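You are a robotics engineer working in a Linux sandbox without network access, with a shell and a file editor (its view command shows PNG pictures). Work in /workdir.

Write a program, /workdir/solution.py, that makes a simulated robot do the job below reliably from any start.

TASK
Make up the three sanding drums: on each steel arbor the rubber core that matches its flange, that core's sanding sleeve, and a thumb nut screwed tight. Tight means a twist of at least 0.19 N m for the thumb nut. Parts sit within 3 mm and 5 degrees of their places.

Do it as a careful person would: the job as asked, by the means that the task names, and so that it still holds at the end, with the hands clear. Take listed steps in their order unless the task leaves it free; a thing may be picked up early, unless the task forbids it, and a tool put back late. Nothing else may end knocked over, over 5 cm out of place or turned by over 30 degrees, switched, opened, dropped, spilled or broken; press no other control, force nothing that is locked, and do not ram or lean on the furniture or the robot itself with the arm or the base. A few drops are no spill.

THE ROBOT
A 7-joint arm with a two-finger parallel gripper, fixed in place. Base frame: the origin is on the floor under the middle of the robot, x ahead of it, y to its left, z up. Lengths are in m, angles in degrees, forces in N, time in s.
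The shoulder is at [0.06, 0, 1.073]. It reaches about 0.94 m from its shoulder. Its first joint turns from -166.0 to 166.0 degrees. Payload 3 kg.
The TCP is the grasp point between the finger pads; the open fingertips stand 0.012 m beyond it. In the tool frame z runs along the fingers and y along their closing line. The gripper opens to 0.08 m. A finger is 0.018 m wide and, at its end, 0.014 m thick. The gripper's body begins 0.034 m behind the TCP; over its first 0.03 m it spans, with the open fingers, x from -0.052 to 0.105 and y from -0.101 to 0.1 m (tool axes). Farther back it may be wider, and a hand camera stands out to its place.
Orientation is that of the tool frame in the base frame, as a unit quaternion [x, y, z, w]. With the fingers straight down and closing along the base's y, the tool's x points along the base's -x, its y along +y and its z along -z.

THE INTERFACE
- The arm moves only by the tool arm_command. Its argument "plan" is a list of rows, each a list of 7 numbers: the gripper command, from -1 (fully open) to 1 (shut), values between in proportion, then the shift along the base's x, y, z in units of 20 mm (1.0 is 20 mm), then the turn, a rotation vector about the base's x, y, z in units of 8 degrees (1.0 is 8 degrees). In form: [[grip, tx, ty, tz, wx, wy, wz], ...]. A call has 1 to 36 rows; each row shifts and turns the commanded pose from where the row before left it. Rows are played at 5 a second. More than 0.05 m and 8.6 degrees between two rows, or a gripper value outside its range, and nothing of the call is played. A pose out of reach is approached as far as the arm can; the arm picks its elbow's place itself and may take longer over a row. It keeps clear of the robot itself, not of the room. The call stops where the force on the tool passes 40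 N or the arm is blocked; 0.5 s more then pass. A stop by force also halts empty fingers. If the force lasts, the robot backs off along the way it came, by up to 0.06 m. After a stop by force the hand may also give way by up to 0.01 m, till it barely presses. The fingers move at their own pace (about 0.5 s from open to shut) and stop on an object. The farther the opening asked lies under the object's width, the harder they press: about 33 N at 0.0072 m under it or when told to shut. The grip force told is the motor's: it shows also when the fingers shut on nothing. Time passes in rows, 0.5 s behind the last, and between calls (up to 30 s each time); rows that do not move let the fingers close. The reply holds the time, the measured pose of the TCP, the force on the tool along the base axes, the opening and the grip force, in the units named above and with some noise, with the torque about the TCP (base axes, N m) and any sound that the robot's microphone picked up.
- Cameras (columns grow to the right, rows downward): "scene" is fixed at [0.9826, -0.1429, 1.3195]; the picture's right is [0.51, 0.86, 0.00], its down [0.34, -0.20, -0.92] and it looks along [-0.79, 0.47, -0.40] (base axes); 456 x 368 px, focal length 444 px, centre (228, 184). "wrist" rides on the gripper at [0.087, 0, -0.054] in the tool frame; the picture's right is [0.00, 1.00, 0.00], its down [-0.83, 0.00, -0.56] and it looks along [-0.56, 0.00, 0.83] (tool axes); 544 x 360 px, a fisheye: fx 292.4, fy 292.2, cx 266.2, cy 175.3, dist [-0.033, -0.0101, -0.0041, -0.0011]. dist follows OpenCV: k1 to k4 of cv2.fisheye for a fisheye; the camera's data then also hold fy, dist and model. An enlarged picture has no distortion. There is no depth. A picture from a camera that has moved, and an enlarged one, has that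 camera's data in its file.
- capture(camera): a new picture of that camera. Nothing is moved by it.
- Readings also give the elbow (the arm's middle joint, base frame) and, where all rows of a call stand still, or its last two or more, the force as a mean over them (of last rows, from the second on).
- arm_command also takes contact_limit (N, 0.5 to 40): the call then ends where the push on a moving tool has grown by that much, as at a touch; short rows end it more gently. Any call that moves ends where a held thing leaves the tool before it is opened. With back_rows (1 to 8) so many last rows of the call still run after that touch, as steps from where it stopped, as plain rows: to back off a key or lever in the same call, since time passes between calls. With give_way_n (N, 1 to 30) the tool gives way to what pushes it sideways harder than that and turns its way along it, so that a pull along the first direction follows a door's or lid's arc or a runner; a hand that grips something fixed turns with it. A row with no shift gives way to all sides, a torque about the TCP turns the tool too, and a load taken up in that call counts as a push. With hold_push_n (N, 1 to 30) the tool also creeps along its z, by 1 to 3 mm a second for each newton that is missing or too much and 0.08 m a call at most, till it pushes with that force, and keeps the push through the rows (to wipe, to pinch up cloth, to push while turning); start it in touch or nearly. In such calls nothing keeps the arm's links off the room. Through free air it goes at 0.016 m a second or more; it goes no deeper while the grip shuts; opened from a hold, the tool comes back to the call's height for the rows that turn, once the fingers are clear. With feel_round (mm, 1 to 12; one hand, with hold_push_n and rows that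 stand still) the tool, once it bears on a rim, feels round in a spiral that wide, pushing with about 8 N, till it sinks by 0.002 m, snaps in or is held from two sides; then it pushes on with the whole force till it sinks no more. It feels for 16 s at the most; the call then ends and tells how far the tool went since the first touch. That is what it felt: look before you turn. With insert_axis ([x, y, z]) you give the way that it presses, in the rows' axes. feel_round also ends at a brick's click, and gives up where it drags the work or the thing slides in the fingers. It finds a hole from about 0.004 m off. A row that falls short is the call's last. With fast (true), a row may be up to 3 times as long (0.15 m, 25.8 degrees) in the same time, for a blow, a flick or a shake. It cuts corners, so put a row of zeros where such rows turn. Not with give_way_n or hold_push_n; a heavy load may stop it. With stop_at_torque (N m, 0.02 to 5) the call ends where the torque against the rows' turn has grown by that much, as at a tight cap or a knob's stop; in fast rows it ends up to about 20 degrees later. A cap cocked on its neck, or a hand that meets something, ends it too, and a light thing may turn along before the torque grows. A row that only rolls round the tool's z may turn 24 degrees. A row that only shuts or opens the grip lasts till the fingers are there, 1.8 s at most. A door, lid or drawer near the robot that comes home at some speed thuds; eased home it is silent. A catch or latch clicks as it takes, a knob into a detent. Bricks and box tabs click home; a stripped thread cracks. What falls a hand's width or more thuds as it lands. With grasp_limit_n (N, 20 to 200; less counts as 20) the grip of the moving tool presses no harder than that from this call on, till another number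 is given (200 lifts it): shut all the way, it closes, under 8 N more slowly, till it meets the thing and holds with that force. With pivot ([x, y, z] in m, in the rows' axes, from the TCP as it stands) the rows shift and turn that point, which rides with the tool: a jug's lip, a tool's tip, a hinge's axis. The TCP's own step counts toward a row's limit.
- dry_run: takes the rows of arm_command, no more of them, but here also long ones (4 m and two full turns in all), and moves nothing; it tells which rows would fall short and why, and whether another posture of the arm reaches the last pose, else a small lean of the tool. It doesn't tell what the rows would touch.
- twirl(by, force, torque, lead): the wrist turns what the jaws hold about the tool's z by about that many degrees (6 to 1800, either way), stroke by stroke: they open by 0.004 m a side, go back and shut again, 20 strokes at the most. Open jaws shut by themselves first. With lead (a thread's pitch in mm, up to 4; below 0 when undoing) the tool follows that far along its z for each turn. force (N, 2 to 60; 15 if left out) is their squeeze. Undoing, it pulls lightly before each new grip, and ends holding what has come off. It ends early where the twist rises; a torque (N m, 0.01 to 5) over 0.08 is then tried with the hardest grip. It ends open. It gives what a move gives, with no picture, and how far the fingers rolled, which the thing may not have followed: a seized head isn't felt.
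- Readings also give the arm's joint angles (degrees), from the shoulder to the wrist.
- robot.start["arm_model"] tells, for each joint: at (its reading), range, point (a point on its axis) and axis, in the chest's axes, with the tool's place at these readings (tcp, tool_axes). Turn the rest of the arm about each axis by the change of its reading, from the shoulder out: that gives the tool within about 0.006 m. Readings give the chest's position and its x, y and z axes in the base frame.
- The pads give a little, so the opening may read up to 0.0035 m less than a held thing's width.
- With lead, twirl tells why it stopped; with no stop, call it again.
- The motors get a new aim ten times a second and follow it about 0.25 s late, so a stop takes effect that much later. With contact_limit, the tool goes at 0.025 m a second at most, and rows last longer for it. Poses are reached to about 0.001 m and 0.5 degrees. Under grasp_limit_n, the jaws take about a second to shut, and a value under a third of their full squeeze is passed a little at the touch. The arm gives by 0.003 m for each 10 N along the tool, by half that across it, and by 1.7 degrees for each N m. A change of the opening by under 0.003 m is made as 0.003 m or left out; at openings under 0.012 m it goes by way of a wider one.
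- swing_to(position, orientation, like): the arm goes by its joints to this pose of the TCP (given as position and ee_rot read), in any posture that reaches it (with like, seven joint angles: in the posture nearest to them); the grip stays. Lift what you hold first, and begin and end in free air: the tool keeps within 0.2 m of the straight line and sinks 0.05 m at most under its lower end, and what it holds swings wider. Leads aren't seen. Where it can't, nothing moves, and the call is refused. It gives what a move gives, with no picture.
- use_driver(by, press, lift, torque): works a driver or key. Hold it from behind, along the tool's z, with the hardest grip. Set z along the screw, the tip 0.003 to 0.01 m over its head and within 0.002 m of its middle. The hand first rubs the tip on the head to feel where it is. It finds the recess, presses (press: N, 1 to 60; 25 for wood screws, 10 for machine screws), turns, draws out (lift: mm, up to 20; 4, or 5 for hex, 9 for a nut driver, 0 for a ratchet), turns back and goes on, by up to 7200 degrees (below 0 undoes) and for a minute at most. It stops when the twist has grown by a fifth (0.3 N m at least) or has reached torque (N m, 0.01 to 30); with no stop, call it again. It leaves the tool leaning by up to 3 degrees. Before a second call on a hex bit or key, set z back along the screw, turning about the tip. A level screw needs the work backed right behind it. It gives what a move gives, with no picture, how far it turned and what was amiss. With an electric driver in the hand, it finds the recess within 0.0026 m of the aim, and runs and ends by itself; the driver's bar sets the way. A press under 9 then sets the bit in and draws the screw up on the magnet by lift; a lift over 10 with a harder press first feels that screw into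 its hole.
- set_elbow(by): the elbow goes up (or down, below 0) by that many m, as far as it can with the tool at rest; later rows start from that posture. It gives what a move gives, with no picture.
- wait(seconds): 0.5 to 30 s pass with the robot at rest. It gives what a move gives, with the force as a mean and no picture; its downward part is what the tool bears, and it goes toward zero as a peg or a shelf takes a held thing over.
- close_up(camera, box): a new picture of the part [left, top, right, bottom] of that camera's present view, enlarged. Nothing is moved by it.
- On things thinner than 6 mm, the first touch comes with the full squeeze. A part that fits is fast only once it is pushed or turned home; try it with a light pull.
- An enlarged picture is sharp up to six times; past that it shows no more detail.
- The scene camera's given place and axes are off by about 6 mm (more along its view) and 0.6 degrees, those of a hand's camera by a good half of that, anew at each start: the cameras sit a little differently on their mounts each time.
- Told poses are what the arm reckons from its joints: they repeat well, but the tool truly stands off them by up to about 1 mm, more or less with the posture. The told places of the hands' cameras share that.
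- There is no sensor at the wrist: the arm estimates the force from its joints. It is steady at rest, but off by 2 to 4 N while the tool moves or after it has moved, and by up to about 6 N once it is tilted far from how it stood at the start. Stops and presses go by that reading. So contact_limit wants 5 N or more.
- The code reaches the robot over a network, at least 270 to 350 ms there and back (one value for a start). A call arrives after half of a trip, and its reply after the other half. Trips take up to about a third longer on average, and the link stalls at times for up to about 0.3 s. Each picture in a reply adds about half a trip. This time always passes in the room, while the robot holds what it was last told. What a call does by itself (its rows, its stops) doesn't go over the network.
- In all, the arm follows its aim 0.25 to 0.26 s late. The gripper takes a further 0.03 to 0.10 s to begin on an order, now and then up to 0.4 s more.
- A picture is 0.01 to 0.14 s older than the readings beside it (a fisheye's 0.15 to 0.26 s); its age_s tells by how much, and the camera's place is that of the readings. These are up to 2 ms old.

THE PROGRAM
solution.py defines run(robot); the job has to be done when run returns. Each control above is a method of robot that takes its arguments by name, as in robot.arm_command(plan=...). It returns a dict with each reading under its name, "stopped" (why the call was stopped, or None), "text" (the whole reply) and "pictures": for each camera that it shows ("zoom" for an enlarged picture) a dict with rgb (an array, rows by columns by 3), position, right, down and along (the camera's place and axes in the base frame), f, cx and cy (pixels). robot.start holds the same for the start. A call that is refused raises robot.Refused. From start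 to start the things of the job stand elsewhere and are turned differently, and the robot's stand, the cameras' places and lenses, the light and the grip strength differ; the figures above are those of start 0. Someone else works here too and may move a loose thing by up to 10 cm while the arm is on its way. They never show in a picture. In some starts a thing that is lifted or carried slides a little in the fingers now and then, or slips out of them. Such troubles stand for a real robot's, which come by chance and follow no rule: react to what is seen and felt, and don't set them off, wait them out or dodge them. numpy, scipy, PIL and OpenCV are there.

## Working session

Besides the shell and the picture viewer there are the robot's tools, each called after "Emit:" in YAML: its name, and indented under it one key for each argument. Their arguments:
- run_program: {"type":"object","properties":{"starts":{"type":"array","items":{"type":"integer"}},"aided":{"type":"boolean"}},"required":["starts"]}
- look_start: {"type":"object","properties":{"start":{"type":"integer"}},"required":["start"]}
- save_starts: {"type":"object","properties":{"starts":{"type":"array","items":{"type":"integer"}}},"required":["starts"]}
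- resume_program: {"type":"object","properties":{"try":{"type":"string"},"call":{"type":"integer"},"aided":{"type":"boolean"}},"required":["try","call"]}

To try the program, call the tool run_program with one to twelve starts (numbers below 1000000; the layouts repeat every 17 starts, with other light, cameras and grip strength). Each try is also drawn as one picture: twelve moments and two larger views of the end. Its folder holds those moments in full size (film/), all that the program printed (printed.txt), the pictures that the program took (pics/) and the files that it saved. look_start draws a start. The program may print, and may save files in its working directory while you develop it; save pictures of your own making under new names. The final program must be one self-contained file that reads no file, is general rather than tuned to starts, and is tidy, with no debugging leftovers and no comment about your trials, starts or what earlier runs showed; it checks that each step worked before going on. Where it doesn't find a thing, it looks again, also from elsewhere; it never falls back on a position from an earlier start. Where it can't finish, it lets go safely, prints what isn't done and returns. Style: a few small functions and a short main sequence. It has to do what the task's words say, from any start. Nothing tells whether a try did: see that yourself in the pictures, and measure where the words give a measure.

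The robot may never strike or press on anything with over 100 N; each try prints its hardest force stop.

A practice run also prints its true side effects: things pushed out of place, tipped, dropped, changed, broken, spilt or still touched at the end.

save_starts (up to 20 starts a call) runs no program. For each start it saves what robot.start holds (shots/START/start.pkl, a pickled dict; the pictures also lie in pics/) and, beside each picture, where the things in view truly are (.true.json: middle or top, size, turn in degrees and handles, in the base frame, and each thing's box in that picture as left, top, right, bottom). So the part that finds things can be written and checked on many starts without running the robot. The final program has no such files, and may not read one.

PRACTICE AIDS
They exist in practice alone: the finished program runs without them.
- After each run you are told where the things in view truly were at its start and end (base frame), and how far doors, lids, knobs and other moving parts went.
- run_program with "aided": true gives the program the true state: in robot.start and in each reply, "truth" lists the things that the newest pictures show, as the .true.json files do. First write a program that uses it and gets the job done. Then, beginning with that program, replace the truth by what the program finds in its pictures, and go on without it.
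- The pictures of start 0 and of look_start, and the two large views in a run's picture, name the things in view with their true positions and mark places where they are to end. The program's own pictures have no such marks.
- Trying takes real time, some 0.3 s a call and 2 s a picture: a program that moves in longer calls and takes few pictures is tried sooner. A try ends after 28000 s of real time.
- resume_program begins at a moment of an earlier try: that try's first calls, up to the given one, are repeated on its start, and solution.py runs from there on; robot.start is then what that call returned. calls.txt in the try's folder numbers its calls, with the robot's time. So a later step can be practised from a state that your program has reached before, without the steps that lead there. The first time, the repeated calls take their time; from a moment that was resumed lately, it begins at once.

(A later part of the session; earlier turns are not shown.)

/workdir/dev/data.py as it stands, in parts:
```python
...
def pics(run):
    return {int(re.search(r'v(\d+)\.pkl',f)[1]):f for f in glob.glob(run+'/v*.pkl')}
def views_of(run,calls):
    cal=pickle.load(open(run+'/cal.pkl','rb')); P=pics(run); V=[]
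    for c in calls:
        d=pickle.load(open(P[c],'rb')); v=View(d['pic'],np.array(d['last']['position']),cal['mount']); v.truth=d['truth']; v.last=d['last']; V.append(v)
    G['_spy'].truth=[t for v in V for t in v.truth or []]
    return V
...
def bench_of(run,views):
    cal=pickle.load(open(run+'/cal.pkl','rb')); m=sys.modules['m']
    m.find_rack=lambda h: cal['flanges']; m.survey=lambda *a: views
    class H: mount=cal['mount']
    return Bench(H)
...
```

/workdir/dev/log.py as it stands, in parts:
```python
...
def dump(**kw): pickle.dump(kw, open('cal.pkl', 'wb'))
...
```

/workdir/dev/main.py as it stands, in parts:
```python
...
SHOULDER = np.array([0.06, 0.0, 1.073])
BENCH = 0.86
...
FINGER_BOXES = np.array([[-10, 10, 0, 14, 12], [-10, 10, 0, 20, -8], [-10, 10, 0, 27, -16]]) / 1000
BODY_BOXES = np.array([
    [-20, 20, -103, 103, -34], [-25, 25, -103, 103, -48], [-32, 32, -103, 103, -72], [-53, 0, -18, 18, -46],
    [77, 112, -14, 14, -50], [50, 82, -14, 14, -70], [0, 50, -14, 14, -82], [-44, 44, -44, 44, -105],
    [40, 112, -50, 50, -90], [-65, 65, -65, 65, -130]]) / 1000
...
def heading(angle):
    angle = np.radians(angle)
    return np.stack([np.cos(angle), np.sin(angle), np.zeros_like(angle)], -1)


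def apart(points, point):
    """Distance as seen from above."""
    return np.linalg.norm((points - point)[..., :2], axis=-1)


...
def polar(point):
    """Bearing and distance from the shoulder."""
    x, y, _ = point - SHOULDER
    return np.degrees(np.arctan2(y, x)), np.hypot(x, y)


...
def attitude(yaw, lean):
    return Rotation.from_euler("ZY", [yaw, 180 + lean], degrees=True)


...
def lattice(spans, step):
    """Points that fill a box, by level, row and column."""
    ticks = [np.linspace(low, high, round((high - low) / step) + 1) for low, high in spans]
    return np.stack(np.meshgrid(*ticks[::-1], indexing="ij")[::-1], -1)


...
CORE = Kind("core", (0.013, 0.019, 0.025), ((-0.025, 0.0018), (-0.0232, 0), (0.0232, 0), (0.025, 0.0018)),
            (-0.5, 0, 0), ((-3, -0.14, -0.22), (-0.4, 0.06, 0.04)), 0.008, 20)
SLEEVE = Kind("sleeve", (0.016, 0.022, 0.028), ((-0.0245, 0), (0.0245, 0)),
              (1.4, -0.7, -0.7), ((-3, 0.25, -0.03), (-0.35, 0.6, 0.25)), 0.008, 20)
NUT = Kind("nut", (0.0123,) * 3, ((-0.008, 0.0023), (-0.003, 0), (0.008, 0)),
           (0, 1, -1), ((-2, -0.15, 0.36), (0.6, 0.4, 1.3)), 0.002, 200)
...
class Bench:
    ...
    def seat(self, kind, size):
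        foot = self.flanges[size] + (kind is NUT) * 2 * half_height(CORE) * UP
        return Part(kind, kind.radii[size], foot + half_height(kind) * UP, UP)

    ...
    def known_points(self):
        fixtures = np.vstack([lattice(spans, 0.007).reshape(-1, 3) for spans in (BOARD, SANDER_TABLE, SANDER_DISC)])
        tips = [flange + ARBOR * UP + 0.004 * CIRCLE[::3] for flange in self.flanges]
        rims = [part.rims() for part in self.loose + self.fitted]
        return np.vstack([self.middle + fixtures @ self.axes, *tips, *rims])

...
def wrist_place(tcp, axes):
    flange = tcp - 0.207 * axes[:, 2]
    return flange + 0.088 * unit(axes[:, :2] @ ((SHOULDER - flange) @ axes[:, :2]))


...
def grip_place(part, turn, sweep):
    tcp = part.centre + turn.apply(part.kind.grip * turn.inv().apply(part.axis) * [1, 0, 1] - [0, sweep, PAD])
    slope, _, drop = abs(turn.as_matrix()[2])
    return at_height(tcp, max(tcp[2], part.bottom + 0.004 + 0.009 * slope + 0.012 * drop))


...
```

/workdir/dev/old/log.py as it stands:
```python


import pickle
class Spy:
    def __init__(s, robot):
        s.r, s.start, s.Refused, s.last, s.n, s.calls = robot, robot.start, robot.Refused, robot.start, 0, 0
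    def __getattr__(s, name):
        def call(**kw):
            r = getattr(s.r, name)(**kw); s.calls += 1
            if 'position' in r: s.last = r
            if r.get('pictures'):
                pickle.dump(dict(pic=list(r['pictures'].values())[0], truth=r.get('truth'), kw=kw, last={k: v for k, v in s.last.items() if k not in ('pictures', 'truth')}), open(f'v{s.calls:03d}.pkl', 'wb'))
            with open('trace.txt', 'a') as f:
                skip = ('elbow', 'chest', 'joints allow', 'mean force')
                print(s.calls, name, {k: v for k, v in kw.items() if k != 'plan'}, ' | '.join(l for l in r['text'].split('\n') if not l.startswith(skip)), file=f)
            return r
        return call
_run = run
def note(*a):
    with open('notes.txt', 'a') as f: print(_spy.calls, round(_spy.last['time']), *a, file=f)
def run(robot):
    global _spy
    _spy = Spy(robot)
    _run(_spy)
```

```bash
cd /workdir; sed -n 660,950p dev/main.py; cat dev/build.sh; cat dev/t_stop.py; cat dev/t_plan.py
```

```text
    local = (points - tcp) @ axes
    near = (local[:, 2] < 0.03) & (abs(local[:, :2]).max(1) < 0.14)
    x, y, z = local[near].T[..., None]
    gaps = np.max([boxes[0] - x, x - boxes[1], boxes[2] - abs(y), abs(y) - boxes[3], z - boxes[4]], 0).clip(0)
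    berths = np.where(points[near, 2] > TALL, 0.003, 0.001)
    lowest = tcp[2] + (BODY_BOXES[:, :2] * axes[2, 0] + BODY_BOXES[:, 4:] * axes[2, 2]).min()
    return (weights[near] @ np.exp(-gaps.min(1) / berths)
            + 0.3 * np.exp(-gaps[:, :len(BODY_BOXES)].min(initial=1) / 0.01)
            + 0.3 * weights @ (np.linalg.norm(points - wrists[0], axis=1) < 0.08)
            + 30 * np.exp((BENCH - lowest) / 0.0015)
            + np.exp(max(stretch.max() - 0.7, 0.21 - stretch.min()) / 0.005))


def awkward(yaw):
    """Rates a yaw, counted from the bearing, by how far the wrist has to roll for it."""
    return abs(yaw - 45) / 1000 + max(abs(yaw - 45) - 135, 0) / 20


def grip_place(part, turn, sweep):
    tcp = part.centre + turn.apply(part.kind.grip * turn.inv().apply(part.axis) * [1, 0, 1] - [0, sweep, PAD])
    slope, _, drop = abs(turn.as_matrix()[2])
    return at_height(tcp, max(tcp[2], part.bottom + 0.004 + 0.009 * slope + 0.012 * drop))


def in_hand(part, tcp, turn):
    """The part in the tool frame, once the fingers have centred it, and squared it unless it is taken askew."""
    centre, axis = turn.inv().apply([part.centre - tcp, part.axis])
    return replace(part, centre=centre * [1, 0, 1], axis=unit(axis * [1, abs(axis[1]) > 0.1, 1]))


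def upright_lean(held):
    return np.degrees(np.arctan2(held.axis[0], -held.axis[2]))


def resting_lean(held):
    """The lean at which the held part can best be stood or laid on the bench, and by how much it then tips."""
    leans = upright_lean(held) - np.array([0, 90]) * np.sign(upright_lean(held))
    possible = leans.clip(-28, 50)
    return min(zip(possible, abs(leans - possible)), key=lambda pair: pair[1])


def plan_put(bench, held, centre, lean, next_leans=()):
    """The merit and the attitude of the best way to put the held part there, with room to come back at other leans."""
    obstacles, bearing, options = bench.obstacles(centre, 0.33), polar(centre)[0], []
    for yaw in YAWS[::3]:
        turns = [attitude(bearing + yaw, each) for each in (lean, *next_leans)]
        tcp = centre - turns[0].apply(held.centre)
        options.append((-sum(risk(obstacles, tcp, turn, held.opening) for turn in turns) - awkward(yaw),
                        (bearing + yaw, lean)))
    return best(options)


def plan_route(bench, held, seat):
    """The merit of this hold, and the attitude for the arbor, or None where the part is better taken up anew."""
    detour = -4 - resting_lean(held)[1] ** 2 / 50, None
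    lean = upright_lean(held)
    return best([detour, plan_put(bench, held, seat.centre, lean)]) if abs(lean) < 64 and not held.axis[1] else detour


def plan_grasp(bench, part, seat):
    """The part with its axis toward the end that is to be its top, and the attitude and sweep to take it with."""
    obstacles, bearing = bench.obstacles(part.centre, 0.33), polar(part.centre)[0]
    ends = [part] if part.kind is NUT or part.axis[2] > 0.7 else [part, replace(part, axis=-part.axis)]
    choice, routes = (-np.inf,), {}
    for sweep, lean, end, yaw in product((0, SWEEP, -SWEEP) if part.kind is NUT else [0], LEANS, ends, YAWS):
        askew = abs(heading(bearing + yaw + 90) @ end.axis) > 0.03
        if (merit := -awkward(yaw) - abs(lean) / 40 - 2 * bool(sweep) - 2 * askew) > choice[0]:
            turn = attitude(bearing + yaw, lean)
            tcp = grip_place(end, turn, sweep)
            held = in_hand(end, tcp, turn)
            if (key := (round(upright_lean(held)), bool(held.axis[1]))) not in routes:
                routes[key] = plan_route(bench, held, seat)[0]
            merit += routes[key] - risk(obstacles, tcp, turn, held.opening, sweep)
            merit -= sum(5 * np.exp(-(turn * failed.inv()).magnitude() / 0.4) for failed in bench.failed_turns)
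            choice = best([choice, (merit, end, (bearing + yaw, lean), sweep)])
    note("plan", choice[0], choice[2][0] - bearing, choice[2][1], choice[3], choice[1], "askew", heading(choice[2][0] + 90) @ choice[1].axis)  #dev
    return choice[1:]


# ---------------------------------------------------------------- handling

def grip(hand, bench, part, angles, sweep=0):
    """Comes down on the part along the tool's axis and shuts the fingers on it. Gives the part as it is held."""
    turn = attitude(*angles)
    tcp = grip_place(part, turn, sweep)
    bench.failed_turns.append(turn)  # till it has worked
    hand.opening = min(in_hand(part, tcp, turn).opening + 2 * abs(sweep), OPEN)
    hand.reach(backed_off(tcp, turn, max(HOVER, part.centre[2] + 0.06)), angles)
    part = look_closely(hand, part)
    tcp = grip_place(part, turn, sweep)
    if apart(hand.place, above := backed_off(tcp, turn, hand.place[2])) > 0.004:
        hand.reach(above, angles)
    if stop := hand.creep(tcp, angles):
        note("grip stopped", (hand.place - tcp) * 1000)  #dev
        raise Trouble(stop)
    hand.jaws(0, grasp_limit_n=part.kind.squeeze)
    note("grip", hand.now["grip_width"], hand.now["finger_force"], (hand.place - tcp) * 1000)  #dev
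    if not hand.grips(held := in_hand(part, hand.place, hand.turn)):
        raise Trouble(f"the fingers did not close on the {part.kind.name}")
    bench.failed_turns.pop()
    return held


def lift(hand, bench, held, lean):
    """Draws the hand back till the part clears all that stands near, at this lean and at that one."""
    top = bench.obstacles(hand.place, 0.12)[0][:, 2].max(initial=FLANGE_TOP + ARBOR)
    hang = np.linalg.norm(held.centre) + half_height(held.kind) + max(abs(hand.angles[1]), abs(lean)) / 1000
    hand.withdraw(min(top + 0.025, HOVER) + hang)


def lower(hand, held, centre, angles):
    """Carries the part over that place and lowers it till it bears. Gives where the tool is meant to end."""
    tcp = centre - attitude(*angles).apply(held.centre)
    hand.reach(at_height(tcp, hand.place[2]), angles, 0.03)
    dev_hold(hand, held)  #dev
    hand.creep(tcp - 0.002 * UP, angles)
    note("lower", angles[0] - polar(centre)[0], angles[1], (hand.place - tcp) * 1000, hand.now["stopped"])  #dev
    if not hand.grips(held):
        raise Trouble(f"the {held.kind.name} slipped out of the fingers")
    return tcp


def release(hand):
    hand.jaws(hand.opening or min(hand.now["grip_width"] + 0.013, OPEN))
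    hand.withdraw(HOVER + max(-hand.angles[1] - 25, 0) / 500)


def slide_on(hand, held, centre, angles):
    """Lowers the part on its arbor and feels for the hole where it bears early. Gives whether it went on."""
    tcp = lower(hand, held, centre, angles)
    if held.kind is NUT or hand.place[2] > tcp[2] + 0.008:
        hand.play(np.zeros((10, 6)), hold_push_n=8, feel_round=4, insert_axis=[0, 0, -1])
        note("feel", (hand.place - tcp) * 1000, hand.now["stopped"], hand.now["text"].split("\n")[-2:])  #dev
    if hand.place[2] > tcp[2] + 0.042:
        return False
    if hand.place[2] > tcp[2] + 0.008:
        hand.creep(at_height(hand.place, tcp[2]), angles)
        note("on", (hand.place - tcp) * 1000, hand.now["stopped"])  #dev
    return True


def set_aside(hand, bench, held):
    """Stands or lays the part on a free spot of the bench, to take it up in a better way."""
    lean, _ = resting_lean(held)
    turn = attitude(0, lean)
    rise = (turn.apply(held.centre)[2] - turn.apply(held.rims())[:, 2].min() + 0.001) * UP
    plans = [(*plan_put(bench, held, spot + rise, lean, [45]), spot + rise) for spot in bench.free_spots()]
    _, angles, centre = best(plans)
    note("aside", _, centre * 1000)  #dev
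    lower(hand, held, centre, angles)


def bring(hand, bench, part, seat):
    """Takes the part to its arbor, or to a spot from where that is easier. Gives whether it is on the arbor."""
    seat = replace(seat, centre=seat.centre + (seat.kind is NUT) * THREAD * UP)
    hand.recentre(polar(bench.middle)[0])
    held = grip(hand, bench, *plan_grasp(bench, part, seat))
    _, angles = plan_route(bench, held, seat)
    lift(hand, bench, held, angles[1] if angles else 0)
    dev_mishap(hand, bench, held, seat)  #dev
    height = hand.place[2]
    went_on = angles is not None and slide_on(hand, held, seat.centre, angles)
    if not went_on:
        hand.reach(at_height(hand.place, height), hand.angles, 0.02)
        set_aside(hand, bench, held)
    release(hand)
    return went_on


def run_down(hand, depth):
    """Twirls the nut down its thread till half a turn short of that depth, or till the twist rises."""
    left = 360 * depth / PITCH - 180
    while left > 60:
        hand.now = hand.robot.twirl(by=min(round(left), 1440), force=15, torque=TIGHT, lead=1000 * PITCH)
        note("twirl", hand.place[2] * 1000 - 951, hand.now["fingers rolled"], hand.now["stopped"], dev_nut(hand))  #dev
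        left -= left if hand.now["stopped"] else max(hand.now["fingers rolled"], 360)


def wring(hand, press):
    """One stroke on the nut. Gives whether it took the full twist, and then firms it by a short turn more."""
    step = [0, 0, 0, 0, 0, -4]
    hand.play([[0, 0, -press, 0, 0, 0]])
    if tight := "torque" in (hand.play([step] * 32, stop_at_torque=TIGHT) or ""):
        hand.play([step] * 6)
    return tight


def tighten(hand, bench, nut, seat):
    """Runs the nut down, and turns it on with the hardest grip till it has been felt to be tight six times.

    It binds on the rubber before it is home, so the hand bears down on it for the last four.
    """
    angles = polar(seat.centre)[0] + 90, 0
    held, times_tight = grip(hand, bench, nut, angles), 0
    tcp = at_height(hand.place, seat.centre[2] + held.centre[2] + PRESS / 2)
    note("twirl from", dev_nut(hand))  #dev
    run_down(hand, nut.centre[2] - seat.centre[2])
    for _ in range(30):
        hand.jaws(held.opening)
        hand.reach(tcp, angles)
        hand.jaws(0, grasp_limit_n=NUT.squeeze)
        if not hand.grips(held):
            break
        times_tight += wring(hand, PRESS if times_tight >= 2 else 0)
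        note("twirl s", hand.now["finger_force"], angles[0] - hand.angles[0], times_tight, dev_nut(hand))  #dev
        if times_tight == 6:
            return release(hand)
    raise Trouble("the nut did not come tight")


def seated(part, seat, slack):
    """Whether the part is on its arbor, and no higher than that over its seat."""
    return part.axis[2] > 0.99 and apart(part.centre, seat.centre) < 0.003 and part.centre[2] < seat.centre[2] + slack


def confirm(hand, seat, rise=0):
    """Checks from above that the part is on its arbor, that high over its seat."""
    part = replace(seat, centre=seat.centre + rise * UP)
    hand.move(at_height(seat.centre, HOVER), (hand.angles[0], 0))
    views = [hand.zoom(part.centre, part.radius + 0.04)]
    support, found = fit_part(part, views, (0.003, 0.002, 0.001), np.diag([0.001, 0.001, 0.003]))
    note("confirm", support, found, (found.centre - part.centre) * 1000)  #dev
    if support < 0.3 or not seated(found, part, 0.003):
        raise Trouble(f"the {seat.kind.name} is not seen in its place")
    return part


def search(hand, bench, seat):
    """Looks over the bench again and then closely at whatever might be the part, the nearest first."""
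    last_seen = hand.place
    for stops in (5, 6):
        views = survey(hand, bench.middle, stops)
        bench.review(views)
        masks = {view: coloured(view, seat.kind, bench.loose + bench.fitted) for view in views}
        spots = colour_spots(masks, bench.grid, np.arange(0.008, 0.1, 0.008), seat.radius)
        spots = list(spots); note("spots", *[x for s, p in sorted(spots, key=lambda e: -e[0] + apart(e[1], last_seen))[:5] for x in (s, p * 1000)])  #dev
        for spot in ranked((share - apart(spot, last_seen), spot) for share, spot in spots)[:stops - 1]:
            support, part = inspect(hand, bench, replace(seat, centre=spot))
            if support > 0.4:
                bench.account_for(part)
                return part
    return None


def let_go(hand):
    """Sets down what the hand may still hold, and gets as clear as it can."""
    with suppress(Trouble, hand.robot.Refused):
        if not hand.opening and hand.now["grip_width"] > 0.008:
            hand.creep(at_height(hand.place, BENCH + 0.016), hand.angles)
        release(hand)


def fit(hand, bench, seat):
    """Gets one part home on its arbor, finding it anew after each mishap. Gives whether that was done."""
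    part = next((part for part in bench.loose if (part.kind, part.radius) == (seat.kind, seat.radius)), None)
    bench.loose, bench.failed_turns = [other for other in bench.loose if other is not part], []
    rise = THREAD if seat.kind is NUT else 0
    for _ in range(7):
        try:
            if not (part := part or search(hand, bench, seat)):
                print(f"A {seat.kind.name} was not found.")
                break
            if not seated(part, seat, rise + 0.003):
                part = bring(hand, bench, part, seat) and confirm(hand, seat, rise)
            if part and seat.kind is NUT:
                tighten(hand, bench, part, seat)
                confirm(hand, seat)
            if part:
                bench.fitted.append(seat)
                return True
        except (Trouble, hand.robot.Refused) as trouble:
            print(f"Trouble with a {seat.kind.name}: {trouble}")
            note("TROUBLE", trouble)  #dev
            part = None
            let_go(hand)
    return False


def run(robot):
    hand, todo = Hand(robot), [list(KINDS) for _ in SIZES]
    try:
        bench = Bench(hand)
        for _, kind, size in product(range(2), KINDS, range(len(SIZES))):
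            if todo[size][:1] == [kind] and fit(hand, bench, bench.seat(kind, size)):
                todo[size].remove(kind)
        hand.recentre(polar(bench.middle)[0])
    except (Trouble, robot.Refused) as trouble:
        print(f"Stopped: {trouble}")
    for name, kinds in zip(SIZES, todo):
        print(f"The {name} drum", f"is not done: {', '.join(kind.name for kind in kinds)}." if kinds else "is done.")
# usage: build.sh clean | build.sh "hold=1,nut=1"
cd /workdir/dev
if [ "$1" = clean ]; then grep -v '#dev$' main.py > ../solution.py; else (cat main.py; echo "DEV = dict($1)"; cat log.py) > ../solution.py; fi
python3 -m py_compile ../solution.py; wc -l ../solution.py
import re,sys,numpy as np
src=''.join(l for l in open('main.py') if not l.rstrip().endswith('#dev'))
import types; M=types.ModuleType('m'); sys.modules['m']=M; exec(src,M.__dict__); globals().update({k:v for k,v in M.__dict__.items() if not k.startswith('__')})
mid=np.array([0.1077,-0.614,BENCH]); axes=np.array([[-1,0,0],[0,-1,0],[0,0,1.]])
table=mid+lattice(SANDER_TABLE,0.001).reshape(-1,3)@axes
def pose(run,n):
    l=[l for l in open(f'../runs/{run}/trace.txt') if l.startswith(f'{n} ')][0]
    g=lambda k:np.array(eval(re.search(k+r': (\[.*?\])',l)[1]))
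    return g('position'),Rotation.from_quat(g('ee_rot')),g('contact_force'),float(re.search(r'grip_width: ([\d.]+)',l)[1]),g('joint angles')
for run,n in [('045_start1010',n) for n in (282,346,410,474,538)]+[('043_start24',362),('043_start24',363)]:
    p,t,F,w,J=pose(run,n)
    boxes=np.vstack([BODY_BOXES,FINGER_BOXES+[0,0,w/2,w/2,0]]).T
    loc=(table-p)@t.as_matrix(); x,y,z=loc.T[...,None]
    g=np.max([boxes[0]-x,x-boxes[1],boxes[2]-abs(y),abs(y)-boxes[3],z-boxes[4]],0)
    print(run,n,F,J)
    for b in np.argsort(g.min(0))[:3]:
        i=g[:,b].argmin(); print('   box',b,'gap %.1f'%(g[i,b]*1000),'local',np.round(loc[i]*1000),'table',np.round((table[i]-mid)@axes.T*1000))
from data import *
m=sys.modules['m']; m.note=lambda *a:0
runs=RUNS+['/workdir/runs/021_start%d'%i for i in (0,5,8)]
for d in runs[int(sys.argv[1])::2]:
    C=[c for c,f in sorted(pics(d).items()) if c<100 and 'box' not in pickle.load(open(f,'rb'))['kw']]
    V=views_of(d,C[1:16]); b=bench_of(d,V); out=[]; t0=time.time()
    for kind in KINDS:
        for size in range(3):
            seat=b.seat(kind,size)
            p=next((p for p in b.loose if (p.kind,p.radius)==(kind,seat.radius)),None)
            if not p: out.append('MISSING'); continue
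            b.loose.remove(p); got=[]; m.note=lambda *a: got.append(a)
            plan_grasp(b,p,seat); m.note=lambda *a:0
            g=got[0]; out.append('%.1f(%d,%d%s)'%(g[1],g[2],g[3],'s' if g[4] else '')); b.fitted.append(seat)
    print(d[-7:],*out,'%.0fs'%(time.time()-t0))
```

```bash
cd /workdir; ls runs | tail -20; ls runs/045_start1010 | head -30; ls runs/045_start1010/film; cat dev/data.py; grep -n "plan\|grip\|TROUBLE\|close" runs/045_start1010/notes.txt | tail -50
```

```text
042_start1
043_start13
043_start16
043_start19
043_start24
043_start45
043_start9
044_start1000
044_start1001
044_start1002
044_start1003
044_start1004
044_start1005
044_start1006
044_start1007
044_start1008
044_start1009
044_start1010
044_start1011
045_start1010
cal.pkl
calls.txt
film
film.png
notes.txt
pics
printed.txt
solution.py
trace.txt
v0005.pkl
v0008.pkl
v0010.pkl
v0012.pkl
v0015.pkl
v0017.pkl
v0019.pkl
v0022.pkl
v0024.pkl
v0026.pkl
v0029.pkl
v0031.pkl
v0034.pkl
v0036.pkl
v0038.pkl
v0041.pkl
v0043.pkl
v0046.pkl
v0048.pkl
v0050.pkl
v0055.pkl
00_0s.png
01_36s.png
02_73s.png
03_119s.png
04_171s.png
05_248s.png
06_367s.png
07_622s.png
08_814s.png
09_1010s.png
10_1223s.png
11_1416s.png
import pickle,glob,cv2,numpy as np,sys,re,time
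np.set_printoptions(precision=2,suppress=True,linewidth=170)
def source():
    import types
    m=types.ModuleType('m'); sys.modules['m']=m; g=m.__dict__
    exec(open('/workdir/dev/main.py').read()+'\nDEV={}\n'+open('/workdir/dev/log.py').read(),g)
    class S: truth=None
    g['_spy']=S; g['note']=lambda *a: print(*map(g['fmt'],a)); g['dump']=lambda **k:0
    return {k:v for k,v in g.items() if not k.startswith('__')}
G=source(); globals().update(G)
def pics(run):
    return {int(re.search(r'v(\d+)\.pkl',f)[1]):f for f in glob.glob(run+'/v*.pkl')}
def views_of(run,calls):
    cal=pickle.load(open(run+'/cal.pkl','rb')); P=pics(run); V=[]
    for c in calls:
        d=pickle.load(open(P[c],'rb')); v=View(d['pic'],np.array(d['last']['position']),cal['mount']); v.truth=d['truth']; v.last=d['last']; V.append(v)
    G['_spy'].truth=[t for v in V for t in v.truth or []]
    return V
def last_views(run,end=99999,n=15):
    return views_of(run,sorted(c for c in pics(run) if c<=end)[-n:])
def bench_of(run,views):
    cal=pickle.load(open(run+'/cal.pkl','rb')); m=sys.modules['m']
    m.find_rack=lambda h: cal['flanges']; m.survey=lambda *a: views
    class H: mount=cal['mount']
    return Bench(H)
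RUNS=sorted(glob.glob('/workdir/runs/015_*'))
def crop(view,parts,half=None,tone=None,size=270):
    px=view.project(parts[0].outline(view.eye)); c=px.mean(0); half=half or np.abs(px-c).max()*1.5
    s=size/(2*half); M=np.float32([[s,0,size/2-s*c[0]],[0,s,size/2-s*c[1]]])
    im=np.ascontiguousarray(view.picture['rgb'][...,::-1])
    if tone is not None:
        t=np.nan_to_num(view.logs@tone); t=t-np.median(t); im=cv2.cvtColor(np.uint8(np.clip(60+t*300,0,255)),cv2.COLOR_GRAY2BGR)
    im=cv2.warpAffine(im,M,(size,size),flags=cv2.INTER_CUBIC)
    for p,col in zip(parts,[(0,255,0),(255,0,255),(255,255,0)]):
        for q in view.project(p.outline(view.eye)): cv2.circle(im,tuple(np.int32((q-c)*s+size/2).tolist()),1,col,-1)
    return im
def sheet(ims,cols,name='/tmp/m.png'):
    ims=list(ims)
    while len(ims)%cols: ims.append(ims[0]*0)
    cv2.imwrite(name,np.vstack([np.hstack(ims[i:i+cols]) for i in range(0,len(ims),cols)]))
8:99 134 plan -0.364 9 -10 0 <core26 [331.2 -713.3 885.0] tilt 0 err [1.2 -0.3 0.0] truetilt 0> askew 0
9:102 139 close 0.821 <core26 [330.9 -713.4 885.0] tilt 0 err [0.9 -0.4 0.0] truetilt 0> [-0.2 -0.1 0.0]
10:105 148 grip 0.025 20 [-0.1 0.6 0.6]
13:116 168 plan -0.0883 45 0 0 <core38 [180.5 -484.4 885.0] tilt 0 err [0.5 -0.4 0.0] truetilt 0> askew 0
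14:119 172 close 0.925 <core38 [180.5 -484.6 885.0] tilt 0 err [0.5 -0.6 0.0] truetilt 0> [-0.1 -0.2 0.0]
15:122 181 grip 0.0365 19.7 [-0.2 -0.2 0.5]
19:133 206 plan -0.0685 45 0 0 <core50 [364.1 -528.2 885.0] tilt 0 err [1.1 -0.2 0.0] truetilt 0> askew 0
20:136 210 close 0.918 <core50 [364.1 -528.5 885.0] tilt 0 err [1.1 -0.5 0.0] truetilt 0> [0.0 -0.4 0.0]
21:139 219 grip 0.048 19.6 [-0.2 -0.5 -0.1]
24:150 239 plan -0.0739 45 0 0 <sleeve32 [239.4 -469.1 884.5] tilt 0 err [0.4 -0.1 0.5] truetilt 0> askew 0
25:153 243 close 0.895 <sleeve32 [239.6 -469.7 884.5] tilt 0 err [0.6 -0.7 0.5] truetilt 0> [0.2 -0.6 0.0]
26:156 252 grip 0.0307 20.4 [-0.1 0.5 -0.2]
29:167 271 plan -0.0909 60 0 0 <sleeve44 [-61.6 -499.8 884.5] tilt 0 err [0.4 -0.8 0.5] truetilt 0> askew 0
30:170 275 close 0.833 <sleeve44 [-61.5 -499.6 884.5] tilt 0 err [0.5 -0.6 0.5] truetilt 0> [0.1 0.2 0.0]
31:173 284 grip 0.042 20 [-0.5 -0.2 0.2]
34:184 304 plan -0.0904 30 0 0 <sleeve56 [84.7 -469.3 884.5] tilt 0 err [0.7 -1.3 0.5] truetilt 0> askew 0
35:187 307 close 0.886 <sleeve56 [85.0 -469.4 884.5] tilt 0 err [1.0 -1.4 0.5] truetilt 0> [0.2 -0.1 0.0]
36:190 316 grip 0.0537 20 [-0.4 0.3 0.0]
40:201 353 plan -0.341 180 0 0 <nut25 [138.7 -546.4 868.0] tilt 0 err [0.7 -0.4 0.0] truetilt 0> askew 0
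41:204 361 close 0.867 <nut25 [139.2 -547.2 868.0] tilt 0 err [1.2 -1.2 0.0] truetilt 0> [0.5 -0.8 0.0]
42:207 370 grip 0.024 41.8 [-0.5 -0.4 -0.4]
46:220 394 close 0.805 <nut25 [184.6 -614.6 949.5] tilt 0 err [-0.4 -0.6 0.5] truetilt 0> [-1.4 -0.0 0.0]
47:223 400 grip 0.0238 41.7 [0.0 0.1 0.7]
60:278 645 plan -7.01 24 -31 0.0215 <nut25 [16.7 -769.2 868.0] tilt 0 err [0.7 -1.2 0.0] truetilt 0> askew 0
61:281 654 close 0.794 <nut25 [15.5 -768.2 868.0] tilt 0 err [-0.5 -0.2 0.0] truetilt 0> [-1.2 1.0 0.0]
62:282 661 grip stopped [-4.4 12.3 25.9]
63:282 661 TROUBLE the force on the tool changed by as much as was asked
67:342 754 plan -12.2 24 -28 0.0215 <nut25 [16.6 -768.7 867.2] tilt 0 err [0.6 -0.7 -0.8] truetilt 0> askew 0
68:345 763 close 0.725 <nut25 [16.6 -769.1 867.2] tilt 0 err [0.6 -1.1 -0.8] truetilt 0> [-0.0 -0.4 0.0]
69:346 770 grip stopped [-6.1 16.7 32.7]
70:346 770 TROUBLE the force on the tool changed by as much as was asked
74:406 864 plan -16.6 24 -28 0.0215 <nut25 [16.3 -768.7 867.0] tilt 0 err [0.3 -0.7 -1.0] truetilt 0> askew 0
75:409 874 close 0.717 <nut25 [16.5 -769.4 867.0] tilt 0 err [0.5 -1.4 -1.0] truetilt 0> [0.2 -0.7 0.0]
76:410 880 grip stopped [-5.9 17.3 34.0]
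77:410 880 TROUBLE the force on the tool changed by as much as was asked
81:470 976 plan -20 -114 50 0 <nut25 [16.5 -768.7 867.2] tilt 0 err [0.5 -0.7 -0.8] truetilt 0> askew 0
82:473 987 close 0.665 <nut25 [16.2 -769.0 867.2] tilt 0 err [0.2 -1.0 -0.8] truetilt 0> [-0.3 -0.3 0.0]
83:474 996 grip stopped [-23.2 11.8 19.9]
84:474 996 TROUBLE the force on the tool passed its limit at 40 N (the readings are from after the stop)
88:534 1094 plan -20.7 27 -31 0.0215 <nut25 [16.5 -768.7 867.4] tilt 0 err [0.5 -0.7 -0.6] truetilt 0> askew 0
89:537 1103 close 0.743 <nut25 [16.1 -769.0 867.4] tilt 0 err [0.1 -1.0 -0.6] truetilt 0> [-0.4 -0.4 0.0]
90:538 1110 grip stopped [-7.2 14.8 27.9]
91:538 1110 TROUBLE the force on the tool changed by as much as was asked
92:542 1117 plan -0.179 -27 0 0 <nut25 [205.6 -537.1 868.0] tilt 0 err [0.6 -0.1 0.0] truetilt 0> askew 0
93:545 1121 close 0.85 <nut25 [205.8 -537.2 868.0] tilt 0 err [0.8 -0.2 0.0] truetilt 0> [0.2 -0.0 0.0]
94:548 1130 grip 0.0235 41.5 [0.2 -0.2 0.6]
98:561 1153 close 0.72 <nut25 [19.5 -614.1 949.5] tilt 0 err [-0.5 -0.1 0.5] truetilt 0> [-1.0 0.7 0.0]
99:564 1159 grip 0.024 41.7 [-0.4 0.0 0.7]
```

View /workdir/runs/045_start1010/film.png

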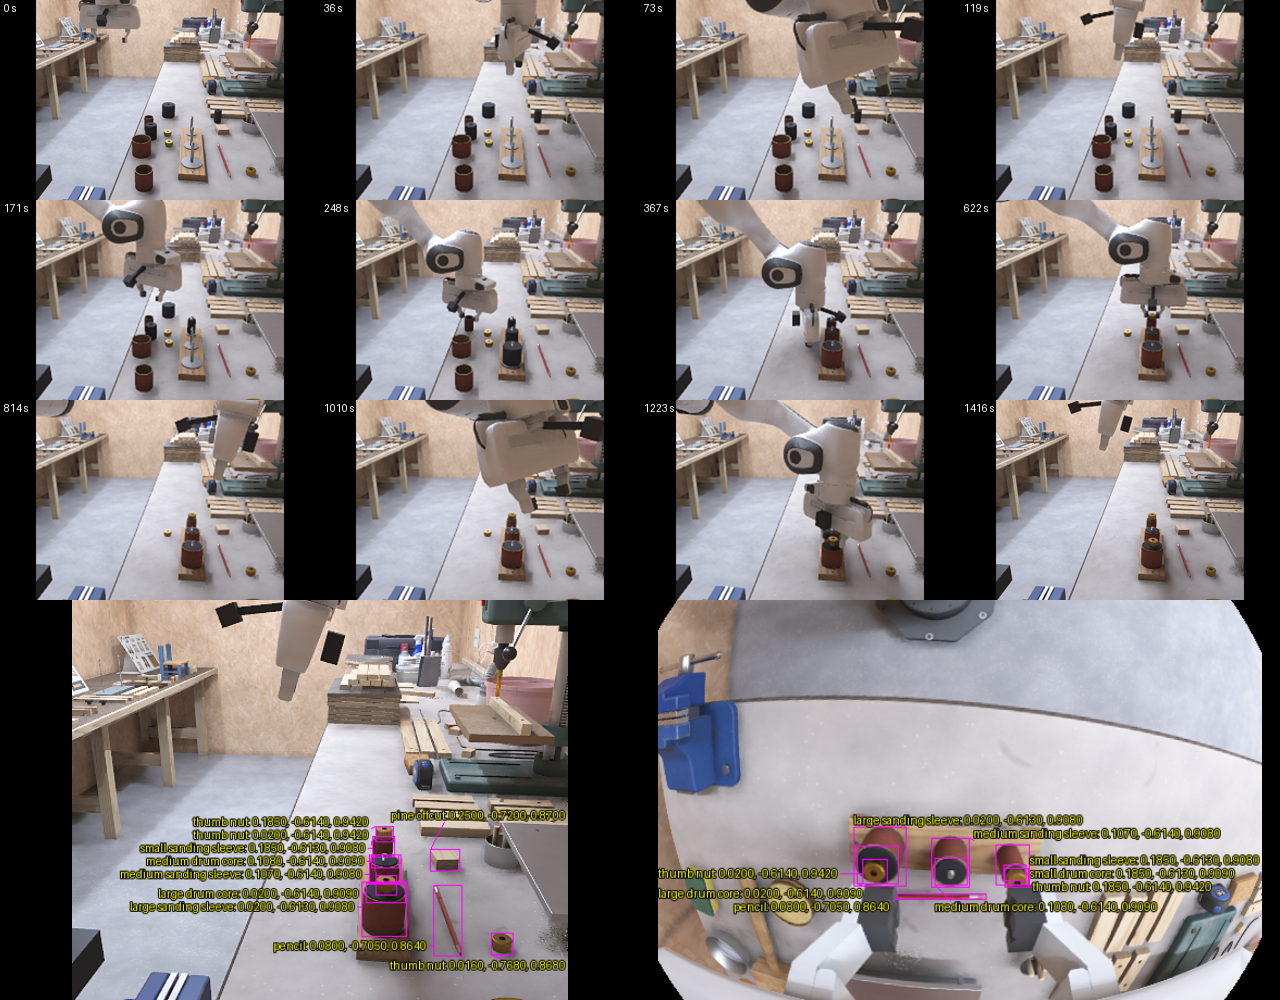

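```bash
cd /workdir/dev; python3 t_stop.py; cat log.py
```

```text
045_start1010 282 [-0.8  2.6  0.9] [-91.3  39.7  -4.4  93.9  43.   23.2 -61.4]
   box 3 gap 1.7 local [-55. -20. -55.] table [130. 170. 120.]
   box 2 gap 6.0 local [-36. -76. -66.] table [190. 170. 120.]
   box 1 gap 11.3 local [-36. -76. -66.] table [190. 170. 120.]
045_start1010 346 [-1.2  1.5  1.2] [-99.4  38.6   4.4  94.9  25.5  23.1 -48.8]
   box 3 gap -0.5 local [-52. -18. -50.] table [127. 170. 120.]
   box 1 gap 7.8 local [-33. -76. -61.] table [190. 170. 120.]
   box 2 gap 11.0 local [-33. -76. -61.] table [190. 170. 120.]
045_start1010 410 [-2.1  0.1  1.5] [-97.6  38.4   2.3  94.7  27.4  24.  -49.3]
   box 3 gap -0.7 local [-52. -17. -50.] table [127. 170. 120.]
   box 1 gap 8.0 local [-33. -76. -60.] table [190. 170. 120.]
   box 2 gap 12.0 local [-33. -76. -60.] table [190. 170. 120.]
045_start1010 474 [-1.5 -2.5  2.3] [-101.1   47.2   -4.3   80.3   64.5   60.1   64.9]
   box 2 gap -0.4 local [ 32.  58. -91.] table [190. 170. 120.]
   box 8 gap 4.4 local [ 36.  54. -86.] table [183. 170. 120.]
   box 1 gap 6.6 local [ 32.  58. -91.] table [190. 170. 120.]
045_start1010 538 [-0.2  1.   0.9] [-97.9  39.4   2.6  94.1  36.9  23.1 -61.3]
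   box 3 gap 1.2 local [-54. -19. -53.] table [130. 170. 120.]
   box 2 gap 5.6 local [-34. -74. -66.] table [190. 170. 120.]
   box 1 gap 8.7 local [-34. -74. -66.] table [190. 170. 120.]
043_start24 362 [-0.4  0.6 -0.1] [-96.1  41.3   1.4  93.4  35.5  20.6 -56.7]
   box 3 gap 3.4 local [-56. -21. -68.] table [132. 170. 120.]
   box 2 gap 6.7 local [-39. -75. -78.] table [190. 170. 120.]
   box 1 gap 13.7 local [-39. -75. -78.] table [190. 170. 120.]
043_start24 363 [-1.4 -1.2 -0.4] [-96.2  43.9   2.   91.   35.8  20.2 -56.8]
   box 3 gap 3.3 local [-56. -21. -83.] table [132. 170. 120.]
   box 2 gap 6.8 local [-39. -76. -94.] table [190. 170. 120.]
   box 1 gap 13.8 local [-39. -76. -94.] table [190. 170. 120.]


import pickle, re, time
class Spy:
    def __init__(s, robot):
        s.r, s.start, s.Refused, s.last, s.n, s.calls, s.truth = robot, robot.start, robot.Refused, robot.start, 0, 0, None
    def __getattr__(s, name):
        def call(**kw):
            r = getattr(s.r, name)(**kw); s.calls += 1
            if 'position' in r: s.last = r
            if r.get('pictures'):
                s.truth = r.get('truth')
                pickle.dump(dict(pic=list(r['pictures'].values())[0], truth=r.get('truth'), kw=kw, last={k: v for k, v in s.last.items() if k not in ('pictures', 'truth')}), open(f'v{s.calls:04d}.pkl', 'wb'))
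            with open('trace.txt', 'a') as f:
                skip = ('elbow', 'chest', 'joints allow', 'mean force')
                print(s.calls, name, {k: v for k, v in kw.items() if k != 'plan'}, ' | '.join(l for l in r['text'].split('\n') if not l.startswith(skip)), file=f)
            return r
        return call
def true_of(p):
    T = [t for t in _spy.truth or [] if p.kind.name in t['name']]
    return min(T, key=lambda t: np.linalg.norm(t['centre'] - p.centre)) if T else None
def fmt(a):
    if isinstance(a, Part):
        t = true_of(a)
        tail = f" err {fmt((a.centre - t['centre']) * 1000)} truetilt {t.get('tilt')}" if t and np.linalg.norm(t['centre'] - a.centre) < 0.03 else ''
        return f"<{a.kind.name}{a.radius * 2000:.0f} {fmt(a.centre * 1000)} tilt {np.degrees(np.arccos(np.clip(a.axis[2], -1, 1))):.0f}{tail}>"
    if isinstance(a, np.ndarray): return '[' + ' '.join('%.1f' % x for x in a.ravel()) + ']'
    if isinstance(a, (float, np.floating)): return '%.3g' % a
    return re.sub(r'; the commanded pose.*|stopped in row \d+: ', '', str(a))[:110]
def note(*a):
    with open('notes.txt', 'a') as f: print(_spy.calls, round(_spy.last['time']), *map(fmt, a), file=f)
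def dump(**kw): pickle.dump(kw, open('cal.pkl', 'wb'))
def dev_hold(hand, held):
    part = replace(held, centre=hand.place + hand.turn.apply(held.centre), axis=hand.turn.apply(held.axis))
    if DEV.get('hold'):
        hand.zoom(part.centre, part.radius + 0.035)
        part = replace(held, centre=hand.place + hand.turn.apply(held.centre), axis=hand.turn.apply(held.axis))
        note('hold', part, held.centre * 1000, held.axis * 100)
def dev_nut(hand):
    if not DEV.get('nut'): return ''
    _spy.capture(camera='wrist'); t = true_of(Part(NUT, 0, hand.place, UP))
    return t and '%d/%d' % (round(t['centre'][2] * 1000) - 940, t['yaw'])
def dev_proof(hand, held, tcp, angles):
    if DEV.get('proof'):
        def torque(): return np.mean([(hand.rest(), hand.now['wrist_torque'][2])[1] for _ in range(4)])
        hand.jaws(held.opening); hand.reach(tcp, (angles[0] - 70, 0)); base = torque(); hand.jaws(0)
        out = [dev_nut(hand)[1]]
        for _ in range(12):
            hand.play([[0, 0, 0, 0, 0, 1.5]] * 2); out.append('%.2f/%d' % (torque() - base, dev_nut(hand)[1] - out[0]))
        note('twirl proof', *out)
_mishaps = set()
def dev_mishap(hand, bench, held, seat):
    key = held.kind.name, round(seat.centre[0], 2), round(seat.centre[1], 2)
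    if key in _mishaps or _rng.random() > DEV.get('mishap', 0): return _mishaps.add(key)
    _mishaps.add(key)
    place = hand.place + _rng.random() * (at_height(seat.centre, hand.place[2]) - hand.place)
    hand.move(place, (hand.angles[0], _rng.uniform(0, 40)))
    note('MISHAP')
    hand.jaws(held.opening)
    raise Trouble('practice drop')
if DEV.get('notwirl'):
    def tighten(hand, bench, nut, seat): seat.centre = nut.centre
if DEV.get('askew'):
    _plan, _askewed = plan_grasp, set()
    def plan_grasp(bench, part, seat):
        global YAWS
        key, keep = (part.kind.name, round(seat.centre[1], 2)), YAWS
        if abs(part.axis[2]) < 0.2 and key not in _askewed and _rng.random() < DEV['askew']:
            aim = _rng.uniform(0.3, 1)
            YAWS = [y for y in keep if abs(abs(heading(polar(part.centre)[0] + y + 90) @ part.axis) - aim) < 0.1]
        _askewed.add(key) if abs(part.axis[2]) < 0.2 else 0
        try: return _plan(bench, part, seat)
        finally: YAWS = keep
_run = run
def run(robot):
    global _spy, _rng
    _spy = Spy(robot); _rng = np.random.default_rng(int(robot.start['pictures']['wrist']['rgb'].sum()))
    _run(_spy)
```

```bash
cd /workdir/dev; cat > t_clear.py <<'E'
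from data import *
m=sys.modules['m']; m.note=lambda *a:0
d='/workdir/runs/045_start1010'
C=[c for c,f in sorted(pics(d).items()) if c<100 and 'box' not in pickle.load(open(f,'rb'))['kw']]
V=views_of(d,C[1:16]); b=bench_of(d,V)
nut=min((p for p in b.loose if p.kind is NUT),key=lambda p:p.centre[1])
b.loose=[]; b.fitted=[b.seat(k,s) for k in (CORE,SLEEVE) for s in range(3)] if sys.argv[1]=='1' else []
pickle.dump(dict(mid=b.middle,axes=b.axes,fl=b.flanges,clutter=b.clutter,nut=nut.centre),open('/tmp/l7.pkl','wb'))
pts=b.known_points(); pts=pts[apart(pts,nut.centre)<0.33]
table=b.middle+lattice([(-0.054,0.19),(0.17,0.17),(0.12,0.12)],0.002).reshape(-1,3)@b.axes
pts=np.vstack([pts,table])
print('clutter',len(b.clutter[apart(b.clutter,nut.centre)<0.2]))
bearing=polar(nut.centre)[0]; res=[]
for sweep,xo,lean,yaw in product((0,0.0215,-0.0215,0.0245,-0.0245),(0,-0.004,0.004),(-45,-40,-35,-31,-28,-25,-20,-15,-10,0,10,15,20,25,30,35,40,45,50,55,60),range(-114,211,3)):
    turn=attitude(bearing+yaw,lean); A=turn.as_matrix()
    tcp=grip_place(nut,turn,sweep)+xo*heading(bearing+yaw)
    op=min(0.0366+2*abs(sweep),0.08)
    boxes=np.vstack([BODY_BOXES,FINGER_BOXES+[0,0,0.0183,op/2,0]]).T
    loc=(pts-tcp)@A; near=(loc[:,2]<0.03)&(abs(loc[:,:2]).max(1)<0.14); x,y,z=loc[near].T[...,None]
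    g=np.linalg.norm(np.clip([np.maximum(boxes[0]-x,x-boxes[1]),np.maximum(boxes[2]-abs(y),abs(y)-boxes[3]),z-boxes[4]],0,None),axis=0)
    lowest=tcp[2]+(BODY_BOXES[:,:2]*A[2,0]+BODY_BOXES[:,4:]*A[2,2]).min()-BENCH
    st=np.linalg.norm(wrist_place(tcp,A)-SHOULDER)
    res.append((min(g.min(),lowest)*1000,sweep*1000,xo*1000,lean,yaw,st,g.min(0).argmin()))
res=np.array(res); res=res[res[:,5]<0.72]
for s,xo in product((0,21.5,24.5),(0,4)):
    r=res[(abs(res[:,1])==s)&(abs(res[:,2])==xo)]; r=r[np.argsort(-r[:,0])]
    out=[]
    for q in r:
        if all(abs(q[3]-o[3])>2 or abs(q[4]-o[4])>25 for o in out): out.append(q)
        if len(out)==7: break
    print(s,xo); print(np.array(out))
E
python3 t_clear.py 1 > /tmp/c1.txt & python3 t_clear.py 0 > /tmp/c0.txt; wait; paste /tmp/c1.txt /tmp/c0.txt
```

```text
clutter 598	clutter 598
0 0	0 0
[[   0.      0.      0.     10.    180.      0.65    2.  ]	[[   0.      0.      0.     10.    180.      0.65    2.  ]
 [   0.      0.      0.     10.    210.      0.65    0.  ]	 [   0.      0.      0.     10.    210.      0.65    0.  ]
 [   0.      0.      0.     15.   -114.      0.66    0.  ]	 [   0.      0.      0.     15.   -114.      0.66    0.  ]
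 [   0.      0.      0.     10.    153.      0.65    0.  ]	 [   0.      0.      0.     10.    153.      0.65    0.  ]
 [   0.      0.      0.     15.    -84.      0.69    0.  ]	 [   0.      0.      0.     15.    -84.      0.69    0.  ]
 [   0.      0.      0.     15.    -54.      0.72    0.  ]	 [   0.      0.      0.     15.    -54.      0.72    0.  ]
 [   0.      0.      0.     10.     57.      0.7     0.  ]]	 [   0.      0.      0.     10.     57.      0.7     0.  ]]
0 4	0 4
[[   0.      0.      4.    -28.    -54.      0.63    0.  ]	[[   1.46    0.     -4.    -20.      3.      0.61    4.  ]
 [   0.      0.      4.    -28.    -81.      0.67    0.  ]	 [   1.      0.     -4.    -31.     30.      0.6     2.  ]
 [   0.      0.      4.    -28.    -27.      0.61    0.  ]	 [   0.      0.      4.    -28.    -96.      0.7     0.  ]
 [   0.      0.      4.    -31.    102.      0.71    0.  ]	 [   0.      0.      4.    -31.     93.      0.7     0.  ]
 [   0.      0.      4.    -31.     75.      0.66    0.  ]	 [   0.      0.      4.    -28.    -66.      0.65    0.  ]
 [   0.      0.      4.    -28.   -108.      0.72    0.  ]	 [   0.      0.      4.    -28.    105.      0.71    0.  ]
 [   0.      0.      4.    -28.     66.      0.65    0.  ]]	 [   0.      0.      4.    -25.   -111.      0.72    0.  ]]
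21.5 0	21.5 0
[[  1.84  21.5    0.   -31.    27.     0.61   2.  ]	[[   3.68   21.5     0.    -31.     21.      0.6     4.  ]
 [  0.   -21.5    0.   -28.   -24.     0.61   0.  ]	 [   1.22   21.5     0.     55.   -114.      0.61    0.  ]
 [  0.   -21.5    0.   -28.   -51.     0.65   0.  ]	 [   1.03   21.5     0.    -28.     21.      0.61    3.  ]
 [  0.   -21.5    0.   -28.   105.     0.7    0.  ]	 [   0.72  -21.5     0.     45.    144.      0.57    4.  ]
 [  0.   -21.5    0.   -28.     3.     0.59   4.  ]	 [   0.    -21.5     0.    -25.    -93.      0.71    0.  ]
 [  0.   -21.5    0.   -28.   -81.     0.69   0.  ]	 [   0.    -21.5     0.    -31.    114.      0.72    0.  ]
 [  0.   -21.5    0.   -31.    54.     0.61   0.  ]]	 [   0.    -21.5     0.    -28.    -93.      0.72    0.  ]]
21.5 4	21.5 4
[[  4.1   21.5   -4.   -31.    27.     0.61   3.  ]	[[   4.1    21.5    -4.    -31.     24.      0.6     3.  ]
 [  1.82  21.5   -4.   -28.    24.     0.61   8.  ]	 [   3.68   21.5    -4.    -28.     21.      0.61    4.  ]
 [  0.   -21.5   -4.   -20.   117.     0.7    0.  ]	 [   1.46  -21.5    -4.    -20.      3.      0.61    8.  ]
 [  0.   -21.5   -4.   -15.     9.     0.62   3.  ]	 [   1.22   21.5     4.     55.   -105.      0.64    0.  ]
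 [  0.   -21.5   -4.   -20.    90.     0.66   0.  ]	 [   0.54   21.5     4.     50.   -114.      0.61    2.  ]
 [  0.   -21.5   -4.   -15.   -90.     0.71   0.  ]	 [   0.43  -21.5     4.     45.    144.      0.57    2.  ]
 [  0.   -21.5   -4.   -15.   -30.     0.65   0.  ]]	 [   0.    -21.5    -4.    -20.     93.      0.67    0.  ]]
24.5 0	24.5 0
[[  2.72  24.5    0.   -31.    24.     0.61   3.  ]	[[   4.1    24.5     0.    -31.     21.      0.6     3.  ]
 [  0.   -24.5    0.   -28.   -69.     0.68   0.  ]	 [   2.09  -24.5     0.     45.    144.      0.57    9.  ]
 [  0.   -24.5    0.   -31.   114.     0.72   0.  ]	 [   1.22   24.5     0.     55.   -114.      0.61    0.  ]
 [  0.   -24.5    0.   -31.    81.     0.65   0.  ]	 [   0.53   24.5     0.    -20.     -9.      0.61    3.  ]
 [  0.   -24.5    0.   -28.    18.     0.59   4.  ]	 [   0.05   24.5     0.    -28.     21.      0.61    3.  ]
 [  0.   -24.5    0.   -28.   -42.     0.63   0.  ]	 [   0.    -24.5     0.    -20.     87.      0.66    0.  ]
 [  0.   -24.5    0.   -28.    45.     0.6    0.  ]]	 [   0.    -24.5     0.    -15.     15.      0.63    2.  ]]
24.5 4	24.5 4
[[  4.1   24.5   -4.   -31.    24.     0.6    8.  ]	[[   4.1    24.5    -4.    -31.     21.      0.6     4.  ]
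 [  1.52  24.5   -4.   -28.    24.     0.61   3.  ]	 [   3.49   24.5    -4.    -28.     21.      0.61    3.  ]
 [  0.49  24.5    4.    55.   -99.     0.65   1.  ]	 [   1.46   24.5    -4.    -20.      3.      0.61    8.  ]
 [  0.   -24.5   -4.   -15.   -24.     0.64   0.  ]	 [   0.79   24.5     4.     55.   -111.      0.62    0.  ]
 [  0.   -24.5   -4.   -15.   -51.     0.67   0.  ]	 [   0.75  -24.5    -4.     45.    141.      0.57    4.  ]
 [  0.   -24.5   -4.   -20.    45.     0.61   0.  ]	 [   0.54   24.5     4.     50.   -114.      0.61    2.  ]
 [  0.   -24.5   -4.   -20.   120.     0.71   0.  ]]	 [   0.    -24.5    -4.    -15.    -48.      0.66    0.  ]]
```

```bash
cd /workdir/dev; cat ed.py; cat t_plan2.py; nproc; python3 - <<'E'
import json,glob,numpy as np
# where do loose parts lie in the rack's frame over all layouts?
import re
for d in sorted(glob.glob('/workdir/shots/*'),key=lambda s:int(re.sub(r'\D','',s) or 0)):
    T={}
    for f in glob.glob(d+'/pics/*.true.json'):
        j=json.load(open(f)); j=j if isinstance(j,list) else j.get('things',j)
        for t in j: T[(t['name'],tuple(np.round(t.get('centre',t.get('top')),2)))]=t
    print(d,len(T))
E
```

```text
s=open('/workdir/dev/main.py').read()
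def rep(a,b):
    global s
    assert s.count(a)==1,(s.count(a),a); s=s.replace(a,b); open('/workdir/dev/main.py','w').write(s)
def fn(name,new):
    """replace a whole top-level function or method"""
    import re
    global s
    m=re.search(r'^( *)def %s\(.*\n(?:\1 +.*\n|\n(?=\1 +\S))*'%name,s,re.M); assert m,name
    s=s[:m.start()]+new.lstrip('\n')+s[m.end():]; open('/workdir/dev/main.py','w').write(s)
from data import *
m=sys.modules['m']; say=m.note
for d,call,kind,size,fitted in (('021_start5',160,CORE,0,0),('021_start9',160,CORE,0,0),('021_start3',619,NUT,0,6),('021_start3',681,NUT,0,6),('021_start4',243,CORE,1,1),('021_start5',637,SLEEVE,1,3)):
    d='/workdir/runs/'+d; m.note=lambda *a:0
    C=[c for c,f in sorted(pics(d).items()) if c<call and 'box' not in pickle.load(open(f,'rb'))['kw']]
    V=views_of(d,C[1:16]); b=bench_of(d,V)
    b.fitted=[b.seat(k,s) for k in KINDS for s in range(3)][:fitted]
    b.review(views_of(d,C[-15:]))
    V=last_views(d,call,3); seat=b.seat(kind,size)
    l=[l for l in open(d+'/notes.txt') if l.startswith('%d '%call) and 'posture' in l][0]
    c=np.array(re.search(r'\[(.*?)\]',l)[1].split(),float)/1000
    _,p=posture(replace(seat,centre=c),V); b.account_for(p); m.note=say
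    t0=time.time(); plan_grasp(b,p,seat); print('   %.0fs'%(time.time()-t0),(p.centre-b.middle)@b.axes.T*1000,p.axis@b.axes.T)
2
/workdir/shots/0 9
/workdir/shots/1 12
/workdir/shots/2 9
/workdir/shots/3 12
/workdir/shots/4 9
/workdir/shots/5 14
/workdir/shots/6 11
/workdir/shots/7 11
/workdir/shots/8 9
/workdir/shots/9 16
/workdir/shots/10 10
/workdir/shots/11 15
/workdir/shots/12 9
/workdir/shots/13 12
/workdir/shots/14 9
/workdir/shots/15 9
/workdir/shots/16 9
```

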